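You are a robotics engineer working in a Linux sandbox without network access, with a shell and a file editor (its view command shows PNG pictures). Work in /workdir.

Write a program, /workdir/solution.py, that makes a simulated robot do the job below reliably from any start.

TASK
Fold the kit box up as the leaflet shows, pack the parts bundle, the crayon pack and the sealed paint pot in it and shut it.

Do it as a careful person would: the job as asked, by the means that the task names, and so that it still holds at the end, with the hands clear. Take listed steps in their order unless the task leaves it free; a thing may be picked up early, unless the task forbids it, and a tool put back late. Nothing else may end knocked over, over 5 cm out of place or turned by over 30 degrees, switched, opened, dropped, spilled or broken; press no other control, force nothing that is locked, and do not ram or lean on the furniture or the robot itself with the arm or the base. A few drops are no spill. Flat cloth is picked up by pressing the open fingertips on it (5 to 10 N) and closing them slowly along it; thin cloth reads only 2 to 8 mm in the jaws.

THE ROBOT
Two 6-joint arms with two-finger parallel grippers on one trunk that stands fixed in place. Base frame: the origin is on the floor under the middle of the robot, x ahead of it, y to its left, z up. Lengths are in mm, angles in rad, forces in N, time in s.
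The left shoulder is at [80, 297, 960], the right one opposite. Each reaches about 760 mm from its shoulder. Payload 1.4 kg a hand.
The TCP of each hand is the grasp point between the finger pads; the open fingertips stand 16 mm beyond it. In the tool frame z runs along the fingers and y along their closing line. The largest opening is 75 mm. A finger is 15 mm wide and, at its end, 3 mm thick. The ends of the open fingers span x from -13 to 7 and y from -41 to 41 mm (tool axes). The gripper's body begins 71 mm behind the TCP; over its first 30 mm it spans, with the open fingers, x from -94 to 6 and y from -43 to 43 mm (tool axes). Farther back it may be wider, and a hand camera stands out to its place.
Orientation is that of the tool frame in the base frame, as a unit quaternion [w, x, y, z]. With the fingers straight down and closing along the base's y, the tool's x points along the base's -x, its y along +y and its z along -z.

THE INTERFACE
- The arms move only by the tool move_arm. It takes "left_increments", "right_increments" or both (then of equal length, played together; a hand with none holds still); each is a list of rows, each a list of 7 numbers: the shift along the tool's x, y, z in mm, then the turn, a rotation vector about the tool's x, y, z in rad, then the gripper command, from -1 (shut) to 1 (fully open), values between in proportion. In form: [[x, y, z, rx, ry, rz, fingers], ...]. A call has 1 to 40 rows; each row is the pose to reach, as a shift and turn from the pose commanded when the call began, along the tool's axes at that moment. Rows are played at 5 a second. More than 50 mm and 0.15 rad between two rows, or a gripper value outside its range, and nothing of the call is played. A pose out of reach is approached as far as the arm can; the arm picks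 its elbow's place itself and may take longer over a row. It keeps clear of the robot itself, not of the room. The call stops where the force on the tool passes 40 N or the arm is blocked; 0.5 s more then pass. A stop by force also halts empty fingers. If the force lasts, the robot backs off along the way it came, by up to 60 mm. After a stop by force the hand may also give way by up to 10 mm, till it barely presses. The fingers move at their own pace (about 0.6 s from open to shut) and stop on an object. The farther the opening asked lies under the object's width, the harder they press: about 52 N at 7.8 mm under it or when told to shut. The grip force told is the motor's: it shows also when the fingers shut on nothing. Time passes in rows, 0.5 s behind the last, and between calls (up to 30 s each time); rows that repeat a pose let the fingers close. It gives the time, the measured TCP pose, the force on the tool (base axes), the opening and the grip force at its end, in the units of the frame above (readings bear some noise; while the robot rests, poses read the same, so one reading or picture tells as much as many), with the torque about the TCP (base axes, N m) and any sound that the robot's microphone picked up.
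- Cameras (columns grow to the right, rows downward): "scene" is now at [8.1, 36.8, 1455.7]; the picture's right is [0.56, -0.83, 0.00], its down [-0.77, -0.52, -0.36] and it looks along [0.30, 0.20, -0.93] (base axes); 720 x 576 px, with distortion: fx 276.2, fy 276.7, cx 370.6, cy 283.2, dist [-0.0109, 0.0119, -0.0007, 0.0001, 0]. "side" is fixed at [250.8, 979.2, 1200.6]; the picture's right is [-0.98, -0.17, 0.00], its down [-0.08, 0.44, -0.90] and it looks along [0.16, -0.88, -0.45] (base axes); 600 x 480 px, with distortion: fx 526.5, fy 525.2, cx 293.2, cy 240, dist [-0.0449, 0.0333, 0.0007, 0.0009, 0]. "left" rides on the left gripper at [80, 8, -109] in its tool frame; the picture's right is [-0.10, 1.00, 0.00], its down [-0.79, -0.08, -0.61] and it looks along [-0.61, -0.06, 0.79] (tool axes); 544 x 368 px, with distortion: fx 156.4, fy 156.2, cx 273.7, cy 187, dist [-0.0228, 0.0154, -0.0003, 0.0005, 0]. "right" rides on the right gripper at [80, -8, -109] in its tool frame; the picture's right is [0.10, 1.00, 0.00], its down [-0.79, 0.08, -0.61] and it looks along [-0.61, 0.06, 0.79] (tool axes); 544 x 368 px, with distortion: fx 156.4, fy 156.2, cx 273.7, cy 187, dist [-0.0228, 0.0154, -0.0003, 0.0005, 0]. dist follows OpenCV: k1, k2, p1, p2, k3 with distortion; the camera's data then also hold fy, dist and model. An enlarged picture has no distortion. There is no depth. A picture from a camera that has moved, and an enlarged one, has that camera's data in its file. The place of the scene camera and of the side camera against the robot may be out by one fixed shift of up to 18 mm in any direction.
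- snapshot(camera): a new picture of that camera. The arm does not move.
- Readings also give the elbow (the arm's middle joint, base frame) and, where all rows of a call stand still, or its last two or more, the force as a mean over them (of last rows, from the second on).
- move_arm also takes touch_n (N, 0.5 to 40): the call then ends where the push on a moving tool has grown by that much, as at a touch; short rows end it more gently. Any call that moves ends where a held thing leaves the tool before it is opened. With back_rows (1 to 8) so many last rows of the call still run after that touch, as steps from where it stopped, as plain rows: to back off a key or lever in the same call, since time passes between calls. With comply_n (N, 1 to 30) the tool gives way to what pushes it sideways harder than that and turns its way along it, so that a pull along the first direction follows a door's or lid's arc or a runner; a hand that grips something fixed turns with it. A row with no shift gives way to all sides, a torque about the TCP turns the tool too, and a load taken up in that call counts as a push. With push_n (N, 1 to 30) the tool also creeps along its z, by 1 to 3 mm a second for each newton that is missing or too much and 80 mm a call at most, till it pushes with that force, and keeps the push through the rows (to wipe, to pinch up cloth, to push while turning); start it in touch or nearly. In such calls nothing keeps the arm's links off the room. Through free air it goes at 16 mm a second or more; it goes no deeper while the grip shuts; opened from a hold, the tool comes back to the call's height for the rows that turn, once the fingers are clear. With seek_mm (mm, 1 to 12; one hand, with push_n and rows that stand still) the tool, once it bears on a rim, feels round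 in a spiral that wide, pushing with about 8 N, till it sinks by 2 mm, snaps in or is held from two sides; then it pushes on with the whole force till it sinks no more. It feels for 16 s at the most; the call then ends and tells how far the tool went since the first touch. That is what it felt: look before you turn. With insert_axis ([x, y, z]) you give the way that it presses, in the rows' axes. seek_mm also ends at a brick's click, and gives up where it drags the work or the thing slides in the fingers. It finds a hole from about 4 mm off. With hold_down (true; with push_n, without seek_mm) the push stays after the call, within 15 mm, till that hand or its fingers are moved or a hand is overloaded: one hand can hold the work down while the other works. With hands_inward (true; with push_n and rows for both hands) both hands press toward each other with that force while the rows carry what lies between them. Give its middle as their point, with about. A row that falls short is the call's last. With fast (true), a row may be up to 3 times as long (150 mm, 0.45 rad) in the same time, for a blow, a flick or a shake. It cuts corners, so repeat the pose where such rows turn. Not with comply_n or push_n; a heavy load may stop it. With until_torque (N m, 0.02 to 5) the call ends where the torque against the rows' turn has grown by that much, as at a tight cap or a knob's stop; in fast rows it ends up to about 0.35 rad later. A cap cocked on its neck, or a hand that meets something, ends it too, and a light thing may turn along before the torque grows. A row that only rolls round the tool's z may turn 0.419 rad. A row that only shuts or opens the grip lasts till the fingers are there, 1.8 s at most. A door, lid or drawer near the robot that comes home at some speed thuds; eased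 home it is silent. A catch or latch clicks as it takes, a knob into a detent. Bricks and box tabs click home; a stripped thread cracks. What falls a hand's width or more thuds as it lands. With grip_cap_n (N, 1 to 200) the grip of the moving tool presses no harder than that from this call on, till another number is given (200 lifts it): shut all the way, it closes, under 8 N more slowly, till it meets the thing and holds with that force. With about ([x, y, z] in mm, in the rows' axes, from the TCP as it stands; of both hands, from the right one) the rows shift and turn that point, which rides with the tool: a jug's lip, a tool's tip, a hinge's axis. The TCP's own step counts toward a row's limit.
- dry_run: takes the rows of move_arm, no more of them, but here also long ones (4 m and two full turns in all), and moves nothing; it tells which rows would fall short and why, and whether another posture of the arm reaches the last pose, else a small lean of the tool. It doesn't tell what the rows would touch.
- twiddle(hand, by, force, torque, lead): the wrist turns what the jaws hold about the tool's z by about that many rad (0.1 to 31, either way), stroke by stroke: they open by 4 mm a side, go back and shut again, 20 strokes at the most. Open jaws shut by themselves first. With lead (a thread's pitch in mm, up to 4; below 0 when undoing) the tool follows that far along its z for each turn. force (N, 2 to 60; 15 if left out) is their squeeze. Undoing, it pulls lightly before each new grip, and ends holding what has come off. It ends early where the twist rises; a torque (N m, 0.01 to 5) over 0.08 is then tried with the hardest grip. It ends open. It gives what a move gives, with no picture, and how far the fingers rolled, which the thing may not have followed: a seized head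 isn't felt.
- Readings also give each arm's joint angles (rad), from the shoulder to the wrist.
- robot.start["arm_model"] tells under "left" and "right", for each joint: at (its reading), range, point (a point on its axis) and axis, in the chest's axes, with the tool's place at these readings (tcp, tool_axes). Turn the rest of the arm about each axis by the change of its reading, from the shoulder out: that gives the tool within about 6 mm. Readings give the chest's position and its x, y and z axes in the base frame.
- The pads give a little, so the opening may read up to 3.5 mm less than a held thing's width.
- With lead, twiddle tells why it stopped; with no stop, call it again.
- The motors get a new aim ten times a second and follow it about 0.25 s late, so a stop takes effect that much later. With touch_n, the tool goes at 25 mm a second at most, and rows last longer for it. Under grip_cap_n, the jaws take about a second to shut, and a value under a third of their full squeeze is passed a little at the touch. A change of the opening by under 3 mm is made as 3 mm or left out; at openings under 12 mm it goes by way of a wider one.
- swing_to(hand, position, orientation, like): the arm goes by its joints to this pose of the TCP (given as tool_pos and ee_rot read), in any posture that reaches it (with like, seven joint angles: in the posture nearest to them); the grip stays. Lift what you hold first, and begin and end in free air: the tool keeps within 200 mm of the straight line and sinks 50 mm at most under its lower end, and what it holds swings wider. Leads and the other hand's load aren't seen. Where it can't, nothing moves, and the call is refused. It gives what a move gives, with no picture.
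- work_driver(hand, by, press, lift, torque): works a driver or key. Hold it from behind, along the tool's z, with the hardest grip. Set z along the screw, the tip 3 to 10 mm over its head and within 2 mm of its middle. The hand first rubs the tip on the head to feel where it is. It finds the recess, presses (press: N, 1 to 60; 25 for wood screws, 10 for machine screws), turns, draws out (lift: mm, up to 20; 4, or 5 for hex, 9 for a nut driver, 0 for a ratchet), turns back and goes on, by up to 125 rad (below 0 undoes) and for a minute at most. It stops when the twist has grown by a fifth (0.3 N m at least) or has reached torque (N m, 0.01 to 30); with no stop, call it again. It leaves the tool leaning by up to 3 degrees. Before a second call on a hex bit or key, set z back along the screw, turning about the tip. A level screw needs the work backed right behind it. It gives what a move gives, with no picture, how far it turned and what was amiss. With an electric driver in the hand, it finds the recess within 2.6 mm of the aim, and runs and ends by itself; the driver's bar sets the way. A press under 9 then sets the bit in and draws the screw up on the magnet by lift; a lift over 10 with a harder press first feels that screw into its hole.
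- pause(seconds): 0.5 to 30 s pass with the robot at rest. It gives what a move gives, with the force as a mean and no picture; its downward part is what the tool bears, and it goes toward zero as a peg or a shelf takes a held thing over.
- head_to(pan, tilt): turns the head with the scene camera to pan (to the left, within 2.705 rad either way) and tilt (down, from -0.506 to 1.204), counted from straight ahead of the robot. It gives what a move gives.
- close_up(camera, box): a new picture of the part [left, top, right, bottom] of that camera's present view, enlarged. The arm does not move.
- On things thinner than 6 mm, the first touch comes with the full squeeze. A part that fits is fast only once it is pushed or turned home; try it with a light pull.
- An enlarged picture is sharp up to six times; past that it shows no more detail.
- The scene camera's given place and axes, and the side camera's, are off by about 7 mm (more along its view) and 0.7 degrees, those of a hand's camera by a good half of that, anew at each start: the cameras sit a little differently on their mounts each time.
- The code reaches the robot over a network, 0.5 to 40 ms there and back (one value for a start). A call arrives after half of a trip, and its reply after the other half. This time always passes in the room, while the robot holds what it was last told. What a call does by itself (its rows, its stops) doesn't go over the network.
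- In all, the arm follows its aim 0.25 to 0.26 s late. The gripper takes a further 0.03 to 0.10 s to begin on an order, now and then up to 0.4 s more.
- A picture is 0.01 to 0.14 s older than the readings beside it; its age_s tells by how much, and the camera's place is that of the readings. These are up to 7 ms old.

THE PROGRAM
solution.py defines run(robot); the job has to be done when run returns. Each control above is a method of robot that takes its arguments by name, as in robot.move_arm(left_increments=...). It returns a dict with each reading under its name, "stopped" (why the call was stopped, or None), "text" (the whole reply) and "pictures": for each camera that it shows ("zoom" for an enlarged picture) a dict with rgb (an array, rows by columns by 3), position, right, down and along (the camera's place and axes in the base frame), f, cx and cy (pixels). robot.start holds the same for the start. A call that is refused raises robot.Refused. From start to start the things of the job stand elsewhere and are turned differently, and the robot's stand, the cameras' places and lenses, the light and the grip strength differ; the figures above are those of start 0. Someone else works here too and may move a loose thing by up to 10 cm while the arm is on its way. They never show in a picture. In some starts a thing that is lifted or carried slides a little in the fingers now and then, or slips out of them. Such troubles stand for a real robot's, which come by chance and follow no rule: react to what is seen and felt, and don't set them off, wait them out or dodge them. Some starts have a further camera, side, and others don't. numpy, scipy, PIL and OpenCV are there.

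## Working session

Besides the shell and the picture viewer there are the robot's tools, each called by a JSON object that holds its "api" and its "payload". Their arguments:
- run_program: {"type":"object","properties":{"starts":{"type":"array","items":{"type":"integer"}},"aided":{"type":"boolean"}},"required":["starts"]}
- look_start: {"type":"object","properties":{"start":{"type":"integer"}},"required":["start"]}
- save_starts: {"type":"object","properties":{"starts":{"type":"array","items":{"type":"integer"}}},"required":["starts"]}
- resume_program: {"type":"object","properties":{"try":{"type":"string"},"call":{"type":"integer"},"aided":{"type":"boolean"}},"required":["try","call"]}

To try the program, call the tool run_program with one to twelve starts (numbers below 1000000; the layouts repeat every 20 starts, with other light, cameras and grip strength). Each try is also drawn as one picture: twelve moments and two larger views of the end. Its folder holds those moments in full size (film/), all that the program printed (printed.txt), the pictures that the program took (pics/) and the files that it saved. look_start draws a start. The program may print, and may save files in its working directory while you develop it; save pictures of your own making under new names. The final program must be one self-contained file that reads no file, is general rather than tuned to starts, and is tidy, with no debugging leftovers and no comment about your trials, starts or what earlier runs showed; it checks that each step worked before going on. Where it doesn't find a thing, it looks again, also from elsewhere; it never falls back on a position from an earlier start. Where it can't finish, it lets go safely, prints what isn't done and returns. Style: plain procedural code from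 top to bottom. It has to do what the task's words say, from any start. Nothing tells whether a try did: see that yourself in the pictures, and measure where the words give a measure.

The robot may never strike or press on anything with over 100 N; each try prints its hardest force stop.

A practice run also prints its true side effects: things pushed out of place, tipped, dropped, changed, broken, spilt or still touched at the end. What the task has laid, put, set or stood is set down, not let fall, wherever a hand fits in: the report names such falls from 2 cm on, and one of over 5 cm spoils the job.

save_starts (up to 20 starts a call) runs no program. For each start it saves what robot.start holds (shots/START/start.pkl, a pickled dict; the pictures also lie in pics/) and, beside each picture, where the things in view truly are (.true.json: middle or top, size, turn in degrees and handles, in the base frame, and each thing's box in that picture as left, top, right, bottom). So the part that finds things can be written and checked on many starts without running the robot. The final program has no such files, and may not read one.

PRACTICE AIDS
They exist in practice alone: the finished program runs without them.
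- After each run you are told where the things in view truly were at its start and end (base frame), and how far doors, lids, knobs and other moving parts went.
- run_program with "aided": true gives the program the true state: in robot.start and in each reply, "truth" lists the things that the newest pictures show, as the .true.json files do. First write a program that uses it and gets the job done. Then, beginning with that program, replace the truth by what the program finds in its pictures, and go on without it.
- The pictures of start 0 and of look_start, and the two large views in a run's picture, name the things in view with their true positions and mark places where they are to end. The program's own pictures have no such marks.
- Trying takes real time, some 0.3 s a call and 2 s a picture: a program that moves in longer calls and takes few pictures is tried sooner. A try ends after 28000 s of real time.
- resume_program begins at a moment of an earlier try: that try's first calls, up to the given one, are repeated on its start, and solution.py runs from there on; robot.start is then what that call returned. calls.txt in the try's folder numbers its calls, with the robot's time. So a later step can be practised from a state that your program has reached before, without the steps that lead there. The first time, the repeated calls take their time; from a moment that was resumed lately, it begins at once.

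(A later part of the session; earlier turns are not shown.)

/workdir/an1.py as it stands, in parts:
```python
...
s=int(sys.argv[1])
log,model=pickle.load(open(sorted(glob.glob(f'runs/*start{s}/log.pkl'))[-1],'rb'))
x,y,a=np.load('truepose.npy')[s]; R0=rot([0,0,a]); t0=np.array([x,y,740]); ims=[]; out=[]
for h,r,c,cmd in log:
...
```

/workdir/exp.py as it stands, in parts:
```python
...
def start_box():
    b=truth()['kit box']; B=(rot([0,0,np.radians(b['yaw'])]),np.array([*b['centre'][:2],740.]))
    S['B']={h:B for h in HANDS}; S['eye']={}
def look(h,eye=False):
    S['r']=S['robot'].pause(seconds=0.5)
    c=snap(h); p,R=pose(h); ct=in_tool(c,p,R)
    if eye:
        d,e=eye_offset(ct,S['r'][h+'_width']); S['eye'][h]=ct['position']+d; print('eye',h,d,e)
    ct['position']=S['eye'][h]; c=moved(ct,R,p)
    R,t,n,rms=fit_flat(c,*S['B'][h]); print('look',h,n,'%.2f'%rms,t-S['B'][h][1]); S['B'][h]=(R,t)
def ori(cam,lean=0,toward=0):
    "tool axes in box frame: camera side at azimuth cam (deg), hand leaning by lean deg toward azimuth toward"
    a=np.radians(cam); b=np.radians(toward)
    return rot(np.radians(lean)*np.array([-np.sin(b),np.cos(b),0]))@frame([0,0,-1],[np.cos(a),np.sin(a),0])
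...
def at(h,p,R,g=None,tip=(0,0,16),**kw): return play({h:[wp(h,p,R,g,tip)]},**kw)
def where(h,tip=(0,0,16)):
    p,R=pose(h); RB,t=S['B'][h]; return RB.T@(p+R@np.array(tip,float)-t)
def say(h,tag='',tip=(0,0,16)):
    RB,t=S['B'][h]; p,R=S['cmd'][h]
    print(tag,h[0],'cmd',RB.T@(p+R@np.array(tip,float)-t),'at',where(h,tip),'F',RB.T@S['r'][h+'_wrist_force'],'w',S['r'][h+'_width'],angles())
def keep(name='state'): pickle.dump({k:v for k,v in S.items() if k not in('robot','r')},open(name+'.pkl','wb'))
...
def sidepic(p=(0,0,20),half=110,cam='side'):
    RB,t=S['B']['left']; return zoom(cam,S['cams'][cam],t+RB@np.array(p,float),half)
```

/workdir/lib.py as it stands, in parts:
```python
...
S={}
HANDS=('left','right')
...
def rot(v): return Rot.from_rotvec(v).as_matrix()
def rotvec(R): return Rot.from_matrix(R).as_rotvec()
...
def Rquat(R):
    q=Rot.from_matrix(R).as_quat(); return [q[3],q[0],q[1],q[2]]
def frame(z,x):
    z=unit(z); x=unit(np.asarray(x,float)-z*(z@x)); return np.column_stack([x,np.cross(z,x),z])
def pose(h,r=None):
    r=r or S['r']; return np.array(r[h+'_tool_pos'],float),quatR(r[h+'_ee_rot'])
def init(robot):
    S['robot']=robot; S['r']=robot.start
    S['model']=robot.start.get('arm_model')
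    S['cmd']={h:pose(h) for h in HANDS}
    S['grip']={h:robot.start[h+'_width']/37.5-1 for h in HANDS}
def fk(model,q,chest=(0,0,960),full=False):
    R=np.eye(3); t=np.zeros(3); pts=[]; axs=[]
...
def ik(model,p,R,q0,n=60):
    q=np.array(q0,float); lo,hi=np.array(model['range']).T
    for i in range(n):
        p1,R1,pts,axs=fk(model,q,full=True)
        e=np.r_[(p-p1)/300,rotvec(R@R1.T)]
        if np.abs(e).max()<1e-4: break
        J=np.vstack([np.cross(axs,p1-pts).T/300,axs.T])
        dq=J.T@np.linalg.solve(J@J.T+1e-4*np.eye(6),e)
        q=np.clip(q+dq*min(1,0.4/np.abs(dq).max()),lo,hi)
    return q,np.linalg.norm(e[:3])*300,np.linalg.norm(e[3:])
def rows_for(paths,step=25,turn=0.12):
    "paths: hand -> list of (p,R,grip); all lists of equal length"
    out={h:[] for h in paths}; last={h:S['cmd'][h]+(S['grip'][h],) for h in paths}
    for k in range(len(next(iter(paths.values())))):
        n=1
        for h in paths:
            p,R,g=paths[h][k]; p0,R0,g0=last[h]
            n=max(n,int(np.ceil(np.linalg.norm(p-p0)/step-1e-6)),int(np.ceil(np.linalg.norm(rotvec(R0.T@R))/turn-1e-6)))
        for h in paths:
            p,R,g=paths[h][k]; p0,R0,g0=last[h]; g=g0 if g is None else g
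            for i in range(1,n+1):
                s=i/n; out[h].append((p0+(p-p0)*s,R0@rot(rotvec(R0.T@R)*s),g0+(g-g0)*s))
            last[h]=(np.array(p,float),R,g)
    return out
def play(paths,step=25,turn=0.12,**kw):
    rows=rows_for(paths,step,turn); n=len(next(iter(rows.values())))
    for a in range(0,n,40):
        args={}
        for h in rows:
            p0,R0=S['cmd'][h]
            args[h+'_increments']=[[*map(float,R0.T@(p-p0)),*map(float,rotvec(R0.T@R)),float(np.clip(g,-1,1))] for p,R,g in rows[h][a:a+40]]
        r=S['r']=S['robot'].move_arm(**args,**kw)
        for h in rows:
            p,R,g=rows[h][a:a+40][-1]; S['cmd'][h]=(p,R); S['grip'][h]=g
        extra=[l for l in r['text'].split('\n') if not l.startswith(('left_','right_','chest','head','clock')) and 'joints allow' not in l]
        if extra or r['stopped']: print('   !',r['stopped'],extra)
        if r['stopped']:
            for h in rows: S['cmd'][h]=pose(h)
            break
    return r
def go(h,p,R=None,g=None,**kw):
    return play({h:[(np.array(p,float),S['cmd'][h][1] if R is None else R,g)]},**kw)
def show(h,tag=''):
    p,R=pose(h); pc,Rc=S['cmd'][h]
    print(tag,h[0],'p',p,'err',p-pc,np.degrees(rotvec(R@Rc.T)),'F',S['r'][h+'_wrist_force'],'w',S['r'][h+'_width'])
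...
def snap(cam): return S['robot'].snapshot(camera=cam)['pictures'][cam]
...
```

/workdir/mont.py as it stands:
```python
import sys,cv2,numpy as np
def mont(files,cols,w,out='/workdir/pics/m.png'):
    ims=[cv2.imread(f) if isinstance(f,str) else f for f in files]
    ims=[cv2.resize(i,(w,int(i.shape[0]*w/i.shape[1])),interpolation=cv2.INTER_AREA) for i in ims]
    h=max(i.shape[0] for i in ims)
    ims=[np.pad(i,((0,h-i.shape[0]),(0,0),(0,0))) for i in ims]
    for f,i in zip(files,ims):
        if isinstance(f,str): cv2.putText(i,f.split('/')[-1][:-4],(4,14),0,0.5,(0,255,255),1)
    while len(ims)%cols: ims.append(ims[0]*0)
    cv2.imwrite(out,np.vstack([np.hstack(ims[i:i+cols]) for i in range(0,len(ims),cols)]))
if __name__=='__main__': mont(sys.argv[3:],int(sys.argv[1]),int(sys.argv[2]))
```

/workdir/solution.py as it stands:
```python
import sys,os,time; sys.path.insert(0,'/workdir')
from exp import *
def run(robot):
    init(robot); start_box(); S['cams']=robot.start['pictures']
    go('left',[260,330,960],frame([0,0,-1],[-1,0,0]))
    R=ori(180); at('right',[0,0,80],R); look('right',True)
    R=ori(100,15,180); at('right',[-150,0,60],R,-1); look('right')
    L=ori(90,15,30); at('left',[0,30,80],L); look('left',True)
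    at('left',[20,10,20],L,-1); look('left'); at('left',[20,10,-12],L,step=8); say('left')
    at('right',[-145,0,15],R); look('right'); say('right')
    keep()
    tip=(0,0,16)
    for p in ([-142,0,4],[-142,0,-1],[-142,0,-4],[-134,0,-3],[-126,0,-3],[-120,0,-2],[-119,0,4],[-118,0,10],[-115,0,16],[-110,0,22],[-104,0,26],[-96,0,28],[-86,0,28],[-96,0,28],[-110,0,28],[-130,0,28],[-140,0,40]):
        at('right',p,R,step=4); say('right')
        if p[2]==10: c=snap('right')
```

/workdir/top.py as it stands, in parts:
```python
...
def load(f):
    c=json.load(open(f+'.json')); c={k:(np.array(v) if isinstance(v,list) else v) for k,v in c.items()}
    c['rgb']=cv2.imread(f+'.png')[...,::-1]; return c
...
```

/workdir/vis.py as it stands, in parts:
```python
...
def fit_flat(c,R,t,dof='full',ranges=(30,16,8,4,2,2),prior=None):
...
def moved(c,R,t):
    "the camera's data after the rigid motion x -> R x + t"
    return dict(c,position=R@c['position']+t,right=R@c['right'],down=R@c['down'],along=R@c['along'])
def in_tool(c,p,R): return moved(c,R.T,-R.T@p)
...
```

{"api": "run_program", "payload": {"starts": [18], "aided": true}}

```text
start 18: the program ran to its end; ended at 38 s after 35 calls; force stops 0; side effects: kit box is still touched; picture: runs/006_start18/film.png
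truly, at the start (base frame, mm): kit box middle [376.0, 122.0, 741.0], turned 35.0 degrees; parts bundle middle [658.0, -39.0, 755.0], turned -37.0 degrees; kit box inside top [375.0, 123.0, 743.0], turned 35.0 degrees; crayon pack middle [610.0, -103.0, 755.0], turned -37.0 degrees; sealed paint pot middle [563.0, -168.0, 759.0], turned -37.0 degrees; kit box left side middle [284.0, 57.0, 741.0], turned to 0.0 degrees (shut 90.0, open 0.0); kit box left front ear middle [342.0, -25.0, 741.0], turned to 0.0 degrees (shut 90.0, open 0.0); kit box back wall middle [319.0, 204.0, 741.0], turned to -0.0 degrees (shut 90.0, open 0.0); kit box left back ear middle [227.0, 139.0, 741.0], turned to 0.0 degrees (shut 90.0, open 0.0); kit box front wall middle [434.0, 40.0, 741.0], turned to -0.0 degrees (shut 90.0, open 0.0); kit box wall top middle [446.0, 22.0, 741.0], turned to 0.0 degrees (shut 90.0, open 0.0); kit box right side middle [468.0, 187.0, 741.0], turned to 0.0 degrees (shut 90.0, open 0.0); kit box inner wall middle [459.0, 4.0, 741.0], turned to 0.0 degrees (shut 90.0, open 0.0); kit box lid middle [264.0, 282.0, 741.0], turned to 0.0 degrees (shut 90.0, open 0.0); kit box right back ear middle [411.0, 268.0, 741.0], turned to 0.0 degrees (shut 90.0, open 0.0); kit box left lid wing middle [178.0, 225.0, 741.0], turned to 0.0 degrees (shut 90.0, open 0.0)
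truly, at the end (base frame, mm): kit box middle [376.0, 122.0, 741.0], turned 35.0 degrees; parts bundle middle [658.0, -39.0, 755.0], turned -37.0 degrees; kit box inside top [375.0, 123.0, 743.0], turned 35.0 degrees; crayon pack middle [610.0, -103.0, 755.0], turned -37.0 degrees; sealed paint pot middle [563.0, -168.0, 759.0], turned -37.0 degrees; kit box right side middle [468.0, 187.0, 741.0], turned to 0.0 degrees (shut 90.0, open 0.0); kit box back wall middle [319.0, 204.0, 741.0], turned to 0.0 degrees (shut 90.0, open 0.0); kit box left side middle [284.0, 57.0, 741.0], turned to 0.0 degrees (shut 90.0, open 0.0); kit box front wall middle [434.0, 40.0, 741.0], turned to 0.0 degrees (shut 90.0, open 0.0); kit box right back ear middle [411.0, 268.0, 741.0], turned to 0.0 degrees (shut 90.0, open 0.0); kit box wall top middle [446.0, 22.0, 742.0], turned to -0.0 degrees (shut 90.0, open 0.0); kit box left front ear middle [342.0, -25.0, 742.0], turned to -0.0 degrees (shut 90.0, open 0.0); kit box right front ear middle [526.0, 104.0, 742.0], turned to -0.0 degrees (shut 90.0, open 0.0); kit box inner wall middle [459.0, 4.0, 742.0], turned to -0.0 degrees (shut 90.0, open 0.0); kit box left back ear middle [227.0, 139.0, 741.0], turned to 0.0 degrees (shut 90.0, open 0.0); kit box lid middle [264.0, 282.0, 741.0], turned to -0.0 degrees (shut 90.0, open 0.0)
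truly, parts that move: kit box left side turns from 90 (shut) to 0 (open) degrees: 0 at the start, 0 to 0 on the way, 0 at the end; kit box left front ear turns from 90 (shut) to 0 (open) degrees: 0 at the start, 0 to 0 on the way, -0 at the end; kit box back wall turns from 90 (shut) to 0 (open) degrees: -0 at the start, -0 to -0 on the way, 0 at the end; kit box left back ear turns from 90 (shut) to 0 (open) degrees: 0 at the start, 0 to 0 on the way, 0 at the end; kit box front wall turns from 90 (shut) to 0 (open) degrees: -0 at the start, -0 to -0 on the way, 0 at the end; kit box wall top turns from 90 (shut) to 0 (open) degrees: 0 at the start, 0 to 0 on the way, -0 at the end; kit box right side turns from 90 (shut) to 0 (open) degrees: 0 at the start, 0 to 0 on the way, 0 at the end; kit box inner wall turns from 90 (shut) to 0 (open) degrees: 0 at the start, 0 to 0 on the way, -0 at the end
ar as the arm can: row 9 (row 9: joint 4 at its end (1 is at the shoulder); short by 18.0 mm and 0.035 rad)']
eye right [ 1.7  1.8 -4. ] 0.1874941048046464
look right 210 0.31 [ 2.2 11.4  8.5]
look right 127 0.33 [ 4.3 -4.2 13.1]
eye left [  3.    8.2 -10.2] 0.35560537284331145
look left 120 0.33 [ 2.6 -6.1  3.3]
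look left 114 0.27 [-2.  -0.5 -1.2]
 l cmd [ 20.  10. -12.] at [20.9  9.1  0.9] F [-3.4  6.5  7.6] w 0.0  box [376.0, 122.0, 741.0] 35.0 0
look right 93 0.40 [-0.6 -2.4 -1.5]
 r cmd [-143.2    1.5   15.3] at [-178.   -14.5   50.1] F [-0.7  0.7  1.5] w 0.0  box [376.0, 122.0, 741.0] 35.0 0
 r cmd [-142.    0.    4.] at [-178.6  -17.6   36.6] F [-3.4 -0.4  1.8] w 0.0  box [376.0, 122.0, 741.0] 35.0 0
 r cmd [-142.    0.   -1.] at [-178.1  -17.7   33.4] F [-1.1  0.7  1.9] w 0.0  box [376.0, 122.0, 741.0] 35.0 0
 r cmd [-142.    0.   -4.] at [-177.3  -17.8   30.1] F [-0.3  1.1  1.4] w 0.0  box [376.0, 122.0, 741.0] 35.0 0
 r cmd [-134.    0.   -3.] at [-173.6  -19.9   28.9] F [-2.7 -0.8  1.3] w 0.0  box [376.0, 122.0, 741.0] 35.0 0
 r cmd [-126.    0.   -3.] at [-164.3  -21.2   28.9] F [-4.  -1.9  1.3] w 0.0  box [376.0, 122.0, 741.0] 35.0 0
 r cmd [-120.    0.   -2.] at [-157.3  -21.7   29.8] F [-5.6 -1.8  2. ] w 0.0  box [376.0, 122.0, 741.0] 35.0 0
 r cmd [-119.    0.    4.] at [-158.6  -22.4   30.8] F [-2.4 -0.6 -1.8] w 0.0  box [376.0, 122.0, 741.0] 35.0 0
 r cmd [-118.    0.   10.] at [-160.7  -23.7   32.5] F [ 0.6  0.6 -3.1] w 0.0  box [376.0, 122.0, 741.0] 35.0 0
 r cmd [-115.    0.   16.] at [-156.6  -23.9   38.7] F [-0.4  1.4 -2.6] w 0.0  box [376.0, 122.0, 741.0] 35.0 0
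 r cmd [-110.    0.   22.] at [-152.2  -25.    44.8] F [-1.7 -0.  -2.8] w 0.0  box [376.0, 122.0, 741.0] 35.0 0
 r cmd [-104.    0.   26.] at [-144.4  -25.2   51.1] F [-1.   0.2 -2.2] w 0.0  box [376.0, 122.0, 741.0] 35.0 0
 r cmd [-96.   0.  28.] at [-134.8  -25.4   57.6] F [-2.6 -1.1 -0.7] w 0.0  box [376.0, 122.0, 741.0] 35.0 0
 r cmd [-86.   0.  28.] at [-123.9  -26.9   60.9] F [-5.4 -0.7  0.7] w 0.0  box [376.0, 122.0, 741.0] 35.0 0
 r cmd [-96.   0.  28.] at [-133.   -27.1   55.7] F [ 4.   0.2 -1.4] w 0.0  box [376.0, 122.0, 741.0] 35.0 0
 r cmd [-110.    0.   28.] at [-149.8  -25.1   53.2] F [ 3.9  1.8 -0.9] w 0.0  box [376.0, 122.0, 741.0] 35.0 0
 r cmd [-130.    0.   28.] at [-170.4  -21.    54.4] F [ 3.8  2.3 -1.3] w 0.0  box [376.0, 122.0, 741.0] 35.0 0
 r cmd [-140.    0.   40.] at [-174.7  -16.1   68.9] F [ 3.9  0.6 -2.3] w 0.0  box [376.0, 122.0, 741.0] 35.0 0
```

```bash
cd /workdir; python3 - <<'E'
s=open('lib.py').read()
s=s.replace("""    S['cmd']={h:pose(h) for h in HANDS}
""","""    S['cmd']={h:pose(h) for h in HANDS}
    S['q']={h:np.array(robot.start[h+'_joint angles']) for h in HANDS}
""")
s=s.replace("lo,hi=np.array(model['range']).T\n","lo,hi=np.array(model['range']).T; m=np.where(hi>lo,0.03,0); lo=lo+m; hi=hi-m\n")
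s=s.replace("""                s=i/n; out[h].append((p0+(p-p0)*s,R0@rot(rotvec(R0.T@R)*s),g0+(g-g0)*s))
            last[h]=(np.array(p,float),R,g)
    return out
def play(paths,step=25,turn=0.12,**kw):
    rows=rows_for(paths,step,turn); n=len(next(iter(rows.values())))
""","""                s=i/n; pi,Ri=p0+(p-p0)*s,R0@rot(rotvec(R0.T@R)*s)
                q,ep,er=ik(S['model'][h],pi,Ri,S['q'][h]); S['q'][h]=q
                if ep>0.3 or er>0.003:
                    pi,Ri=fk(S['model'][h],q)
                    if i==n: print('   clamp',h,'%.1f %.3f'%(ep,er),q)
                out[h].append((pi,Ri,g0+(g-g0)*s))
            last[h]=out[h][-1]
    return out
def sync(h):
    p,R=fk(S['model'][h],S['q'][h]); S['r']=S['robot'].swing_to(hand=h,position=list(map(float,p)),orientation=list(map(float,Rquat(R)))); S['cmd'][h]=(p,R)
def play(paths,step=25,turn=0.12,**kw):
    rows=rows_for(paths,step,turn); n=len(next(iter(rows.values())))
""")
s=s.replace("""            for h in rows: S['cmd'][h]=pose(h)
""","""            for h in rows: S['cmd'][h]=pose(h); S['q'][h]=np.array(r[h+'_joint angles'])
""")
open('lib.py','w').write(s)
s=open('solution.py').read()
s=s.replace("    go('left',[260","    for h in HANDS: sync(h); show(h)\n    go('left',[260")
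s=s.replace("[-142,0,4],[-142,0,-1],","[-142,0,-1],").replace("[-96,0,28],[-110,0,28],[-130,0,28],","[-110,0,28],")
open('solution.py','w').write(s)
E
```

```text
(no output)
```

{"api": "run_program", "payload": {"starts": [18], "aided": true}}

```text
start 18: the program ran to its end; ended at 38 s after 34 calls; force stops 0; side effects: kit box is still touched; picture: runs/007_start18/film.png
truly, at the start (base frame, mm): kit box middle [376.0, 122.0, 741.0], turned 35.0 degrees; parts bundle middle [658.0, -39.0, 755.0], turned -37.0 degrees; kit box inside top [375.0, 123.0, 743.0], turned 35.0 degrees; crayon pack middle [610.0, -103.0, 755.0], turned -37.0 degrees; sealed paint pot middle [563.0, -168.0, 759.0], turned -37.0 degrees; kit box left side middle [284.0, 57.0, 741.0], turned to 0.0 degrees (shut 90.0, open 0.0); kit box left front ear middle [342.0, -25.0, 741.0], turned to 0.0 degrees (shut 90.0, open 0.0); kit box back wall middle [319.0, 204.0, 741.0], turned to -0.0 degrees (shut 90.0, open 0.0); kit box left back ear middle [227.0, 139.0, 741.0], turned to 0.0 degrees (shut 90.0, open 0.0); kit box front wall middle [434.0, 40.0, 741.0], turned to -0.0 degrees (shut 90.0, open 0.0); kit box wall top middle [446.0, 22.0, 741.0], turned to 0.0 degrees (shut 90.0, open 0.0); kit box right side middle [468.0, 187.0, 741.0], turned to 0.0 degrees (shut 90.0, open 0.0); kit box inner wall middle [459.0, 4.0, 741.0], turned to 0.0 degrees (shut 90.0, open 0.0); kit box lid middle [264.0, 282.0, 741.0], turned to 0.0 degrees (shut 90.0, open 0.0); kit box right back ear middle [411.0, 268.0, 741.0], turned to 0.0 degrees (shut 90.0, open 0.0); kit box left lid wing middle [178.0, 225.0, 741.0], turned to 0.0 degrees (shut 90.0, open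 0.0)
truly, at the end (base frame, mm): kit box middle [376.0, 122.0, 741.0], turned 35.0 degrees; parts bundle middle [658.0, -39.0, 755.0], turned -37.0 degrees; kit box inside top [375.0, 123.0, 743.0], turned 35.0 degrees; crayon pack middle [610.0, -103.0, 755.0], turned -37.0 degrees; sealed paint pot middle [563.0, -168.0, 759.0], turned -37.0 degrees; kit box left side middle [284.0, 57.0, 741.0], turned to 0.0 degrees (shut 90.0, open 0.0); kit box right side middle [468.0, 187.0, 741.0], turned to 0.0 degrees (shut 90.0, open 0.0); kit box back wall middle [319.0, 204.0, 741.0], turned to 0.0 degrees (shut 90.0, open 0.0); kit box front wall middle [434.0, 40.0, 741.0], turned to 0.0 degrees (shut 90.0, open 0.0); kit box left front ear middle [342.0, -25.0, 742.0], turned to -0.0 degrees (shut 90.0, open 0.0); kit box left back ear middle [227.0, 139.0, 741.0], turned to 0.0 degrees (shut 90.0, open 0.0); kit box right back ear middle [411.0, 268.0, 741.0], turned to 0.0 degrees (shut 90.0, open 0.0); kit box wall top middle [446.0, 22.0, 742.0], turned to -0.0 degrees (shut 90.0, open 0.0); kit box right front ear middle [526.0, 104.0, 742.0], turned to 0.0 degrees (shut 90.0, open 0.0); kit box inner wall middle [459.0, 4.0, 742.0], turned to -0.0 degrees (shut 90.0, open 0.0); kit box lid middle [264.0, 282.0, 741.0], turned to -0.0 degrees (shut 90.0, open 0.0)
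truly, parts that move: kit box left side turns from 90 (shut) to 0 (open) degrees: 0 at the start, 0 to 0 on the way, 0 at the end; kit box left front ear turns from 90 (shut) to 0 (open) degrees: 0 at the start, 0 to 0 on the way, -0 at the end; kit box back wall turns from 90 (shut) to 0 (open) degrees: -0 at the start, -0 to -0 on the way, 0 at the end; kit box left back ear turns from 90 (shut) to 0 (open) degrees: 0 at the start, 0 to 0 on the way, 0 at the end; kit box front wall turns from 90 (shut) to 0 (open) degrees: -0 at the start, -0 to -0 on the way, 0 at the end; kit box wall top turns from 90 (shut) to 0 (open) degrees: 0 at the start, 0 to 0 on the way, -0 at the end; kit box right side turns from 90 (shut) to 0 (open) degrees: 0 at the start, 0 to 0 on the way, 0 at the end; kit box inner wall turns from 90 (shut) to 0 (open) degrees: 0 at the start, 0 to 0 on the way, -0 at the end
 l p [318.1 112.2 953.8] err [ 0.5 -0.2  0.1] [-0.1 -0.2  0. ] F [-0.1, -0.4, 0.2] w 74.9
 r p [322.2 -95.8 953.6] err [ 0.  -0.   0.3] [ 0.1 -0.1  0.1] F [0.2, -0.6, 0.0] w 74.9
   clamp right 20.6 0.120 [0.9 1.2 0.  0.5 1.3 1.6 0.3]
eye right [ 2.   2.1 -4.3] 0.08299875286313783
look right 192 0.27 [-0.8 13.3  9.5]
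look right 109 0.38 [ 3.4 -6.1  9.6]
eye left [  2.7   7.9 -10.4] 0.33923268098383247
look left 122 0.31 [ 2.7 -6.4  3.5]
look left 114 0.28 [-2.  -0.3 -1.4]
 l cmd [ 20.  10. -12.] at [22.   7.6  1.2] F [ 0.3 -0.   5.3] w 0.0  box [376.0, 122.0, 741.0] 35.0 0
look right 87 0.36 [-0.2 -1.8 -1.3]
 r cmd [-143.9    1.2   15.2] at [-140.8    3.1   20.3] F [1.1 1.5 2.3] w 0.0  box [376.0, 122.0, 741.0] 35.0 0
 r cmd [-142.   -0.   -1.] at [-141.3   -0.6    2.2] F [-2.6 -0.6  2.8] w 0.0  box [376.0, 122.0, 741.0] 35.0 0
 r cmd [-142.   -0.   -4.] at [-141.3   -0.6    2.2] F [-1.9  0.6  2.1] w 0.0  box [376.0, 122.0, 741.0] 35.0 0
 r cmd [-134.    0.   -3.] at [-131.5   -0.6    2.6] F [-2.8 -1.7  0.6] w 0.0  box [376.0, 122.0, 741.0] 35.0 0
 r cmd [-126.   -0.   -3.] at [-124.2    0.1    2.8] F [-3.6 -1.   1.1] w 0.0  box [376.0, 122.0, 741.0] 35.0 0
 r cmd [-120.   -0.   -2.] at [-118.1   -0.3    3.1] F [-4.8 -1.4  1.3] w 0.0  box [376.0, 122.0, 741.0] 35.0 0
 r cmd [-119.    0.    4.] at [-120.    -1.2    3.8] F [-2.6 -1.  -0.9] w 0.0  box [376.0, 122.0, 741.0] 35.0 0
 r cmd [-118.    0.   10.] at [-122.2   -2.5    3.9] F [-1.1  0.1 -3.8] w 0.0  box [376.0, 122.0, 741.0] 35.0 0
 r cmd [-115.    0.   16.] at [-119.7   -1.8    9.2] F [ 0.1  0.3 -3.1] w 0.0  box [376.0, 122.0, 741.0] 35.0 0
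 r cmd [-110.    0.   22.] at [-114.2   -2.    16. ] F [-0.8  0.3 -2.9] w 0.0  box [376.0, 122.0, 741.0] 35.0 0
 r cmd [-104.    0.   26.] at [-107.8   -2.    21.2] F [-1.1  0.7 -2. ] w 0.0  box [376.0, 122.0, 741.0] 35.0 0
 r cmd [-96.   0.  28.] at [-96.7  -1.   29.7] F [-3.7 -0.8 -2.3] w 0.0  box [376.0, 122.0, 741.0] 35.0 0
 r cmd [-86.  -0.  28.] at [-84.9  -0.2  33.7] F [-6.1 -2.3  0.2] w 0.0  box [376.0, 122.0, 741.0] 35.0 0
 r cmd [-110.   -0.   28.] at [-111.3   -4.3   25.6] F [ 4.5  1.4 -2.6] w 0.0  box [376.0, 122.0, 741.0] 35.0 0
 r cmd [-140.   -0.   40.] at [-140.2   -2.6   37.6] F [ 8.   2.2 -2.7] w 0.0  box [376.0, 122.0, 741.0] 35.0 0
```

```bash
cd /workdir; cat runs/007_start18/calls.txt | tr '\n' ';'; python3 - <<'E'
s=open('/workdir/exp.py').read()
s+='''
class Count:
    def __init__(s,robot,n=0): s.robot=robot; s.n=n; s.start=robot.start; s.Refused=robot.Refused
    def __getattr__(s,k):
        f=getattr(s.robot,k)
        def g(**kw):
            s.n+=1; return f(**kw)
        return g
def begin(robot):
    robot=Count(robot); init(robot); start_box(); S['cams']=robot.start['pictures']
    for h in HANDS: sync(h)
def keep(name='state'):
    S['n']=S['robot'].n; print('KEEP',name,'call',S['n']); pickle.dump({k:v for k,v in S.items() if k not in('robot','r')},open(name+'.pkl','wb'))
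def restore(robot,f):
    S.update(pickle.load(open('/workdir/runs/'+f+'.pkl','rb'))); S['robot']=Count(robot,S.get('n',0)); S['r']=robot.start
'''
open('/workdir/exp.py','w').write(s)
E
cat > solution.py <<'E'
import sys,os,time; sys.path.insert(0,'/workdir')
from exp import *
def run(robot):
    restore(robot,'007_start18/state')
    R=ori(100,0,180)
    for p in ([-142,0,0],[-142,0,-10],[-132,0,-8],[-124,0,-6],[-118,0,-4],[-117,0,4],[-116,0,10],[-114,0,16],[-110,0,22],[-104,0,26],[-96,0,28],[-86,0,28],[-110,0,28],[-140,0,40]):
        at('right',p,R,step=4); say('right')
        if p[2] in(-4,10): sidepic((-110,0,10),50)
E
```

```text
1 0.8 s swing_to;2 1.5 s swing_to;3 4.0 s move_arm;4 6.8 s move_arm;5 7.8 s pause;6 7.8 s snapshot;7 11.1 s move_arm;8 12.1 s pause;9 12.1 s snapshot;10 14.7 s move_arm;11 15.7 s pause;12 15.7 s snapshot;13 16.9 s move_arm;14 17.9 s pause;15 17.9 s snapshot;16 19.5 s move_arm;17 20.4 s move_arm;18 21.4 s pause;19 21.4 s snapshot;20 23.0 s move_arm;21 23.7 s move_arm;22 24.9 s move_arm;23 25.8 s move_arm;24 26.7 s move_arm;25 27.6 s move_arm;26 28.6 s move_arm;27 28.6 s snapshot;28 29.5 s move_arm;29 30.5 s move_arm;30 31.4 s move_arm;31 32.5 s move_arm;32 33.6 s move_arm;33 35.4 s move_arm;34 37.7 s move_arm;
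```

{"api": "resume_program", "payload": {"try": "007_start18", "call": 19, "aided": true}}

```text
start 18: the program ran to its end; ended at 38 s after 16 calls; force stops 0; side effects: kit box is still touched; picture: runs/008_start18/film.png
truly, at the start (base frame, mm): kit box middle [376.0, 122.0, 741.0], turned 35.0 degrees; parts bundle middle [658.0, -39.0, 755.0], turned -37.0 degrees; kit box inside top [375.0, 123.0, 743.0], turned 35.0 degrees; crayon pack middle [610.0, -103.0, 755.0], turned -37.0 degrees; sealed paint pot middle [563.0, -168.0, 759.0], turned -37.0 degrees; kit box left side middle [284.0, 57.0, 741.0], turned to 0.0 degrees (shut 90.0, open 0.0); kit box left front ear middle [342.0, -25.0, 741.0], turned to 0.0 degrees (shut 90.0, open 0.0); kit box back wall middle [319.0, 204.0, 741.0], turned to -0.0 degrees (shut 90.0, open 0.0); kit box left back ear middle [227.0, 139.0, 741.0], turned to 0.0 degrees (shut 90.0, open 0.0); kit box front wall middle [434.0, 40.0, 741.0], turned to -0.0 degrees (shut 90.0, open 0.0); kit box wall top middle [446.0, 22.0, 741.0], turned to 0.0 degrees (shut 90.0, open 0.0); kit box right side middle [468.0, 187.0, 741.0], turned to 0.0 degrees (shut 90.0, open 0.0); kit box inner wall middle [459.0, 4.0, 741.0], turned to 0.0 degrees (shut 90.0, open 0.0); kit box lid middle [264.0, 282.0, 741.0], turned to 0.0 degrees (shut 90.0, open 0.0); kit box right back ear middle [411.0, 268.0, 741.0], turned to 0.0 degrees (shut 90.0, open 0.0); kit box left lid wing middle [178.0, 225.0, 741.0], turned to 0.0 degrees (shut 90.0, open 0.0)
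truly, at the end (base frame, mm): kit box middle [376.0, 122.0, 741.0], turned 35.0 degrees; parts bundle middle [658.0, -39.0, 755.0], turned -37.0 degrees; kit box inside top [375.0, 123.0, 743.0], turned 35.0 degrees; crayon pack middle [610.0, -103.0, 755.0], turned -37.0 degrees; sealed paint pot middle [563.0, -168.0, 759.0], turned -37.0 degrees; kit box left side middle [284.0, 57.0, 742.0], turned to 0.0 degrees (shut 90.0, open 0.0); kit box right side middle [468.0, 187.0, 741.0], turned to 0.0 degrees (shut 90.0, open 0.0); kit box back wall middle [319.0, 204.0, 741.0], turned to 0.0 degrees (shut 90.0, open 0.0); kit box front wall middle [434.0, 40.0, 741.0], turned to 0.0 degrees (shut 90.0, open 0.0); kit box left front ear middle [342.0, -25.0, 742.0], turned to -0.0 degrees (shut 90.0, open 0.0); kit box left back ear middle [227.0, 139.0, 742.0], turned to 0.0 degrees (shut 90.0, open 0.0); kit box right back ear middle [411.0, 268.0, 741.0], turned to 0.0 degrees (shut 90.0, open 0.0); kit box wall top middle [446.0, 22.0, 742.0], turned to -0.0 degrees (shut 90.0, open 0.0); kit box right front ear middle [526.0, 104.0, 742.0], turned to -0.0 degrees (shut 90.0, open 0.0); kit box inner wall middle [459.0, 4.0, 742.0], turned to -0.0 degrees (shut 90.0, open 0.0); kit box lid middle [264.0, 282.0, 741.0], turned to -0.0 degrees (shut 90.0, open 0.0)
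truly, parts that move: kit box left side turns from 90 (shut) to 0 (open) degrees: 0 at the start, 0 to 0 on the way, 0 at the end; kit box left front ear turns from 90 (shut) to 0 (open) degrees: 0 at the start, 0 to 0 on the way, -0 at the end; kit box back wall turns from 90 (shut) to 0 (open) degrees: -0 at the start, -0 to -0 on the way, 0 at the end; kit box left back ear turns from 90 (shut) to 0 (open) degrees: 0 at the start, 0 to 0 on the way, 0 at the end; kit box front wall turns from 90 (shut) to 0 (open) degrees: -0 at the start, -0 to -0 on the way, 0 at the end; kit box wall top turns from 90 (shut) to 0 (open) degrees: 0 at the start, 0 to 0 on the way, -0 at the end; kit box right side turns from 90 (shut) to 0 (open) degrees: 0 at the start, 0 to 0 on the way, 0 at the end; kit box inner wall turns from 90 (shut) to 0 (open) degrees: 0 at the start, 0 to 0 on the way, -0 at the end
 r cmd [-142.   -0.    0.] at [-141.6    0.5    2.9] F [-5.5 -2.   2.1] w 0.0  box [376.0, 122.0, 741.0] 35.0 0
 r cmd [-142.   -0.  -10.] at [-144.4   -1.3   -6.2] F [-1.3 -0.3  1.3] w 0.0  box [376.0, 122.0, 741.0] 35.0 0
 r cmd [-132.    0.   -8.] at [-133.2   -0.7   -6. ] F [-4.9 -1.5  0.9] w 0.0  box [376.0, 122.0, 741.0] 35.0 0
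 r cmd [-124.   -0.   -6.] at [-123.    -0.1   -2. ] F [-3.9 -1.   0.8] w 0.0  box [376.0, 122.0, 741.0] 35.0 0
 r cmd [-118.   -0.   -4.] at [-116.5    0.1   -1.6] F [-5.1 -1.5  0.3] w 0.0  box [376.0, 122.0, 741.0] 35.0 0
 r cmd [-117.   -0.    4.] at [-117.8   -1.1    1.5] F [-2.8 -0.8 -0.7] w 0.0  box [376.0, 122.0, 741.0] 35.0 0
 r cmd [-116.   -0.   10.] at [-118.9   -1.5    3.3] F [-0.8 -0.4 -2.6] w 0.0  box [376.0, 122.0, 741.0] 35.0 0
 r cmd [-114.   -0.   16.] at [-119.4   -1.9    6.1] F [-2.2 -0.8 -3.1] w 0.0  box [376.0, 122.0, 741.0] 35.0 0
 r cmd [-110.   -0.   22.] at [-114.5   -2.1   12.3] F [-1.4  0.1 -1.6] w 0.0  box [376.0, 122.0, 741.0] 35.0 0
 r cmd [-104.   -0.   26.] at [-107.2   -1.4   20.1] F [-3.  -0.6 -1.6] w 0.0  box [376.0, 122.0, 741.0] 35.0 0
 r cmd [-96.   0.  28.] at [-94.9   0.6  30.4] F [-5.  -1.  -0.9] w 0.0  box [376.0, 122.0, 741.0] 35.0 0
   ! None ['right hand out of reach, approached as far as the arm can: row 3 (row 3: the arm would meet the other arm; short by 6.0 mm and 0.0 rad)']
 r cmd [-86.  -0.  28.] at [-90.5   0.3  31. ] F [-6.  -1.6 -0. ] w 0.0  box [376.0, 122.0, 741.0] 35.0 0
 r cmd [-110.   -0.   28.] at [-118.    -4.2   23. ] F [ 4.2  1.5 -1.3] w 0.0  box [376.0, 122.0, 741.0] 35.0 0
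 r cmd [-140.   -0.   40.] at [-147.6   -3.6   34.4] F [ 5.3  0.4 -1.4] w 0.0  box [376.0, 122.0, 741.0] 35.0 0
```

```bash
cd /workdir/runs/008_start18; ls pics film | tr '\n' ' '; python3 ../../mont.py 2 700 pics/*zoom.png film/05* film/06*
```

```text
film: 00_0s.png 01_7s.png 02_7s.png 03_12s.png 04_18s.png 05_18s.png 06_24s.png 07_24s.png 08_29s.png 09_34s.png 10_34s.png 11_38s.png  pics: 023_right.json 023_right.png 030_zoom.json 030_zoom.png 034_zoom.json 034_zoom.png 
```

View /workdir/pics/m.png

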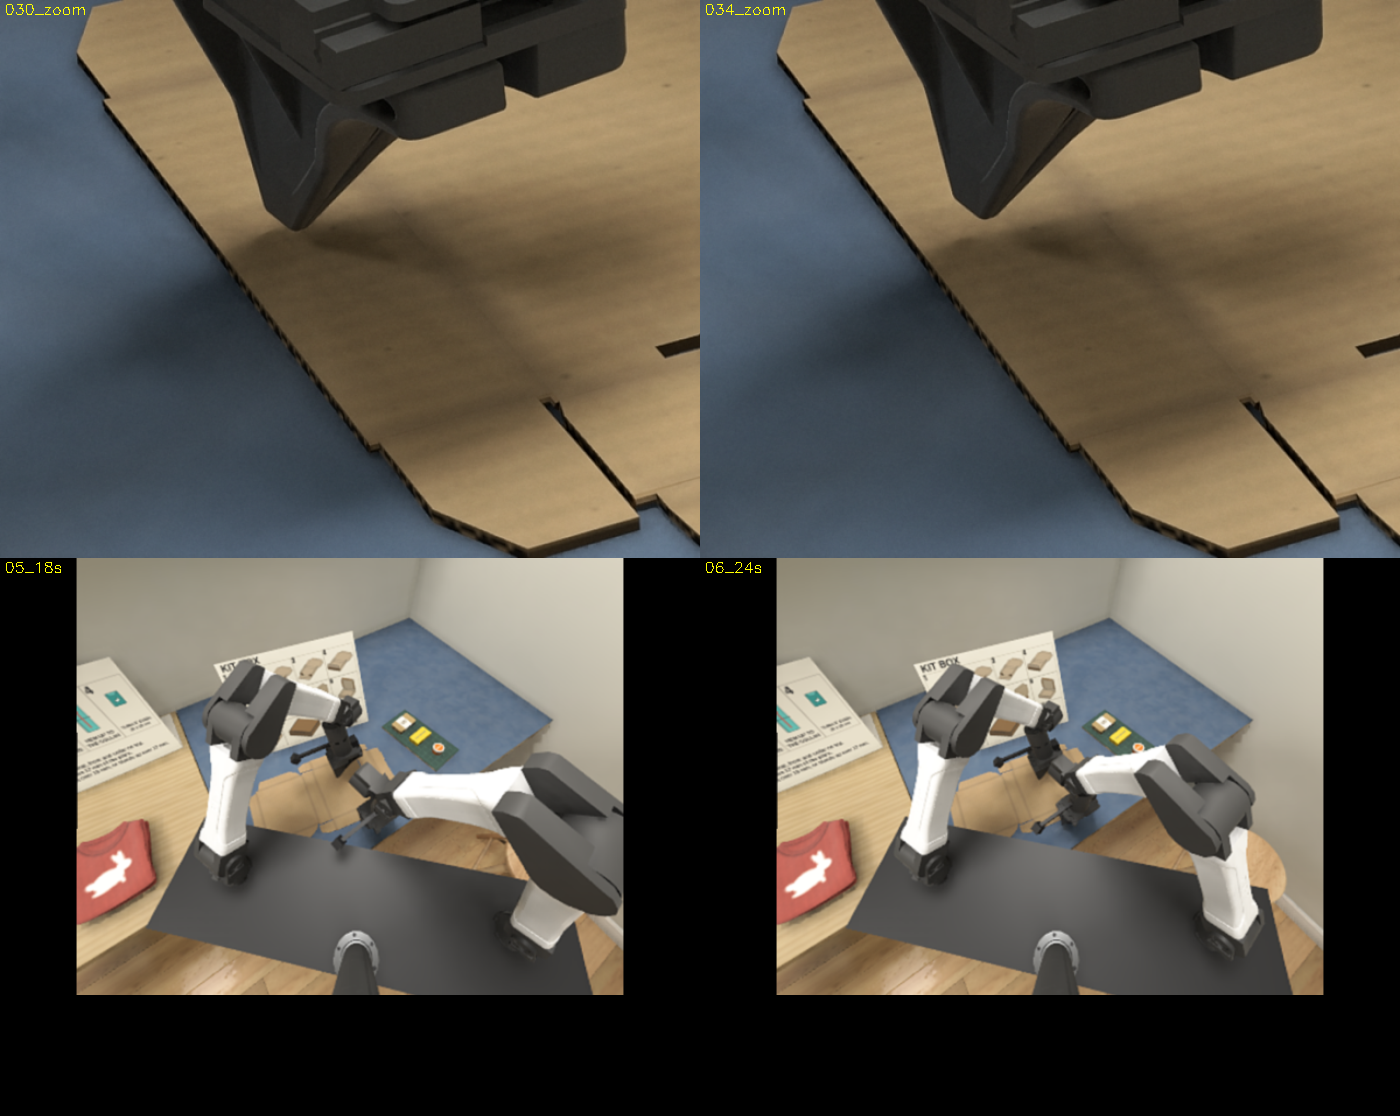

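```bash
cd /workdir; cat > solution.py <<'E'
import sys,os,time; sys.path.insert(0,'/workdir')
from exp import *
def run(robot):
    begin(robot); rng=np.random.default_rng(1); log=[]
    D=frame([0,0,-1],[-1,0,0])
    for h,o,park in (('right','left',[230,480,980]),('left','right',[300,-330,950])):
        go(o,park,D); cam=160 if h=='right' else 100
        at(h,[0,0,70],ori(cam)); look(h,True)
        p=np.array([0,0,50.]); R=ori(cam)
        for k in range(60):
            if k<45:
                if k%9==8: p0=np.array([*rng.uniform(-80,40,2),50]); R0=ori(cam+rng.uniform(-60,60),rng.uniform(0,20),rng.uniform(120,270))
                elif k==0: p0=p; R0=R
                p=p0+rng.uniform(-15,15,3); R=rot(rng.uniform(-.05,.05,3))@R0
            else:
                p=np.array([0,0,[20,5,0,-5,-10,-15,-20,-30,-40,-20,-10,-5,0,5,15][k-45]]); R=ori(cam)
            at(h,p,R,-1); r=S['r']=robot.pause(seconds=0.5)
            c=snap(h); log.append((h,{k:v for k,v in r.items() if k not in('pictures',)},c,S['cmd'][h],S['q'][h]))
        at(h,[0,0,80],R,1)
    pickle.dump((log,robot.start['arm_model'],S['eye']),open('log.pkl','wb'))
E
cat > an4.py <<'E'
from vis import *
import glob,sys
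s=int(sys.argv[1])
log,model,eye=pickle.load(open(sorted(glob.glob(f'runs/*start{s}/log.pkl'))[-1],'rb'))
x,y,a=np.load('truepose.npy')[s]; R0=rot([0,0,a]); t0=np.array([x,y,740]); out={h:[] for h in HANDS}
for h,r,c,cmd,qc in log:
    p,Rt=pose(h,r); ct=in_tool(c,p,Rt); ct['position']=eye[h]; c=moved(ct,Rt,p)
    R,t,n,rms=fit_flat(c,R0,t0)
    A=R0@R.T; pt=A@(p-t)+t0; Rtt=A@Rt
    q=np.array(r[h+'_joint angles']); qt=ik(model[h],pt,Rtt,q)[0]
    p1,R1,pts,axs=fk(model[h],q,full=True)
    tau=np.cross(axs,p1-pts)@np.array(r[h+'_wrist_force'])/1000+axs@np.array(r[h+'_ft_torque'])
    out[h].append(np.r_[np.delete(q,2),np.delete(qt,2),np.delete(qc,2),np.delete(tau,2),n,(pt+16*Rtt[:,2])[2]-740,(p+16*Rt[:,2])[2]-740,(cmd[0]+16*cmd[1][:,2])[2]-740,r[h+'_wrist_force']])
pickle.dump(out,open(f'an4_{s}.pkl','wb'))
def scat(x,y,t):
    im=np.full((280,290,3),255,np.uint8); X=(x-x.min())/np.ptp(x)*250+20; Y=260-(y-y.min())/np.ptp(y)*220
    for i,(a,b) in enumerate(zip(X,Y)): cv2.circle(im,(int(a),int(b)),2,(0,0,0) if i<45 else (0,0,255),-1)
    cv2.putText(im,t+' x%.2f..%.2f y%.2f..%.2f'%(x.min(),x.max(),y.min(),y.max()),(2,14),0,0.42,(255,0,0),1); return im
rows=[]
for h in HANDS:
    o=np.array(out[h]); print(h,o[:,24].min(),'K',np.array([np.polyfit(o[:,j]-o[:,12+j],o[:,18+j],1) for j in range(6)]).round(2).tolist())
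    print(o[45:,25:28].T, o[45:,-1])
    rows.append(np.hstack([scat(o[:,18+j],np.degrees(o[:,6+j]-o[:,j]),h[0]+str(j+1)) for j in range(6)]))
cv2.imwrite('pics/m.png',np.vstack(rows))
E
```

```text
(no output)
```

{"api": "run_program", "payload": {"starts": [18], "aided": true}}

```text
start 18: the program crashed; ended at 89 s after 130 calls; force stops 0; side effects: none; picture: runs/009_start18/film.png
truly, at the start (base frame, mm): kit box middle [376.0, 122.0, 741.0], turned 35.0 degrees; parts bundle middle [658.0, -39.0, 755.0], turned -37.0 degrees; kit box inside top [375.0, 123.0, 743.0], turned 35.0 degrees; crayon pack middle [610.0, -103.0, 755.0], turned -37.0 degrees; sealed paint pot middle [563.0, -168.0, 759.0], turned -37.0 degrees; kit box left side middle [284.0, 57.0, 741.0], turned to 0.0 degrees (shut 90.0, open 0.0); kit box left front ear middle [342.0, -25.0, 741.0], turned to 0.0 degrees (shut 90.0, open 0.0); kit box back wall middle [319.0, 204.0, 741.0], turned to -0.0 degrees (shut 90.0, open 0.0); kit box left back ear middle [227.0, 139.0, 741.0], turned to 0.0 degrees (shut 90.0, open 0.0); kit box front wall middle [434.0, 40.0, 741.0], turned to -0.0 degrees (shut 90.0, open 0.0); kit box wall top middle [446.0, 22.0, 741.0], turned to 0.0 degrees (shut 90.0, open 0.0); kit box right side middle [468.0, 187.0, 741.0], turned to 0.0 degrees (shut 90.0, open 0.0); kit box inner wall middle [459.0, 4.0, 741.0], turned to 0.0 degrees (shut 90.0, open 0.0); kit box lid middle [264.0, 282.0, 741.0], turned to 0.0 degrees (shut 90.0, open 0.0); kit box right back ear middle [411.0, 268.0, 741.0], turned to 0.0 degrees (shut 90.0, open 0.0); kit box left lid wing middle [178.0, 225.0, 741.0], turned to 0.0 degrees (shut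 90.0, open 0.0)
truly, at the end (base frame, mm): kit box middle [376.0, 122.0, 741.0], turned 35.0 degrees; parts bundle middle [658.0, -39.0, 755.0], turned -37.0 degrees; kit box inside top [375.0, 123.0, 743.0], turned 35.0 degrees; crayon pack middle [610.0, -103.0, 755.0], turned -37.0 degrees; sealed paint pot middle [563.0, -168.0, 759.0], turned -37.0 degrees; kit box front wall middle [434.0, 40.0, 741.0], turned to -0.0 degrees (shut 90.0, open 0.0); kit box wall top middle [446.0, 22.0, 741.0], turned to 0.0 degrees (shut 90.0, open 0.0); kit box inner wall middle [459.0, 4.0, 741.0], turned to 0.0 degrees (shut 90.0, open 0.0); kit box right side middle [468.0, 187.0, 741.0], turned to 0.0 degrees (shut 90.0, open 0.0); kit box right front ear middle [526.0, 104.0, 741.0], turned to 0.0 degrees (shut 90.0, open 0.0); kit box left side middle [284.0, 57.0, 741.0], turned to 0.0 degrees (shut 90.0, open 0.0); kit box left front ear middle [342.0, -25.0, 741.0], turned to 0.0 degrees (shut 90.0, open 0.0); kit box back wall middle [319.0, 204.0, 741.0], turned to -0.0 degrees (shut 90.0, open 0.0); kit box right back ear middle [411.0, 268.0, 741.0], turned to 0.0 degrees (shut 90.0, open 0.0); kit box left back ear middle [227.0, 139.0, 741.0], turned to 0.0 degrees (shut 90.0, open 0.0); kit box lid middle [264.0, 282.0, 741.0], turned to 0.0 degrees (shut 90.0, open 0.0)
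truly, parts that move: kit box left side turns from 90 (shut) to 0 (open) degrees: 0 at the start, 0 to 0 on the way, 0 at the end; kit box left front ear turns from 90 (shut) to 0 (open) degrees: 0 at the start, 0 to 0 on the way, 0 at the end; kit box back wall turns from 90 (shut) to 0 (open) degrees: -0 at the start, -0 to -0 on the way, -0 at the end; kit box left back ear turns from 90 (shut) to 0 (open) degrees: 0 at the start, 0 to 0 on the way, 0 at the end; kit box front wall turns from 90 (shut) to 0 (open) degrees: -0 at the start, -0 to -0 on the way, -0 at the end; kit box wall top turns from 90 (shut) to 0 (open) degrees: 0 at the start, 0 to 0 on the way, 0 at the end; kit box right side turns from 90 (shut) to 0 (open) degrees: 0 at the start, 0 to 0 on the way, 0 at the end; kit box inner wall turns from 90 (shut) to 0 (open) degrees: 0 at the start, 0 to 0 on the way, 0 at the end
   clamp right 14.4 0.110 [0.9 1.3 0.  0.5 1.3 1.6 0.6]
eye right [ 2.1  1.8 -4.5] 0.19924652748063945
look right 156 0.34 [-0.8 14.   8.7]
   clamp right 28.8 0.004 [0.9 1.3 0.  0.5 1.3 1.6 0.7]
   clamp right 31.9 0.094 [0.9 1.3 0.  0.5 1.3 1.6 0.7]
   clamp right 19.7 0.017 [0.9 1.3 0.  0.5 1.3 1.6 0.7]
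   clamp right 10.7 0.078 [0.9 1.3 0.  0.5 1.3 1.6 0.6]
   clamp right 37.5 0.033 [0.9 1.3 0.  0.5 1.3 1.6 0.7]
   clamp right 19.2 0.065 [0.9 1.3 0.  0.5 1.3 1.6 0.6]
   clamp right 11.6 0.083 [0.9 1.3 0.  0.5 1.3 1.6 0.7]
   clamp right 20.4 0.075 [0.9 1.3 0.  0.5 1.3 1.6 0.6]
   clamp right 11.2 0.050 [0.8 1.3 0.  0.4 1.4 1.6 1.3]
   clamp right 6.8 0.000 [0.8 1.5 0.  0.1 1.5 1.6 1.4]
   clamp right 294.4 0.537 [0.8 2.  0.  0.1 1.5 1.6 1.4]
Traceback (most recent call last):
  File "solution.py", line 17, in run
    at(h,p,R,-1); r=S['r']=robot.pause(seconds=0.5)
    ~~^^^^^^^^^^
  File "/workdir/exp.py", line 24, in at
    def at(h,p,R,g=None,tip=(0,0,16),**kw): return play({h:[wp(h,p,R,g,tip)]},**kw)
                                                   ~~~~^^^^^^^^^^^^^^^^^^^^^^^^^^^^
  File "/workdir/lib.py", line 72, in play
    r=S['r']=S['robot'].move_arm(**args,**kw)
             ~~~~~~~~~~~~~~~~~~~^^^^^^^^^^^^^
  File "/workdir/exp.py", line 40, in g
    s.n+=1; return f(**kw)
                   ~^^^^^^
Refused: row 1 steps farther than a row can; nothing moved
```

```bash
cd /workdir; python3 an4.py 18
```

```text
Traceback (most recent call last):
  File "/workdir/an4.py", line 4, in <module>
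    log,model,eye=pickle.load(open(sorted(glob.glob(f'runs/*start{s}/log.pkl'))[-1],'rb'))
    ^^^^^^^^^^^^^
ValueError: not enough values to unpack (expected 3, got 2)
```

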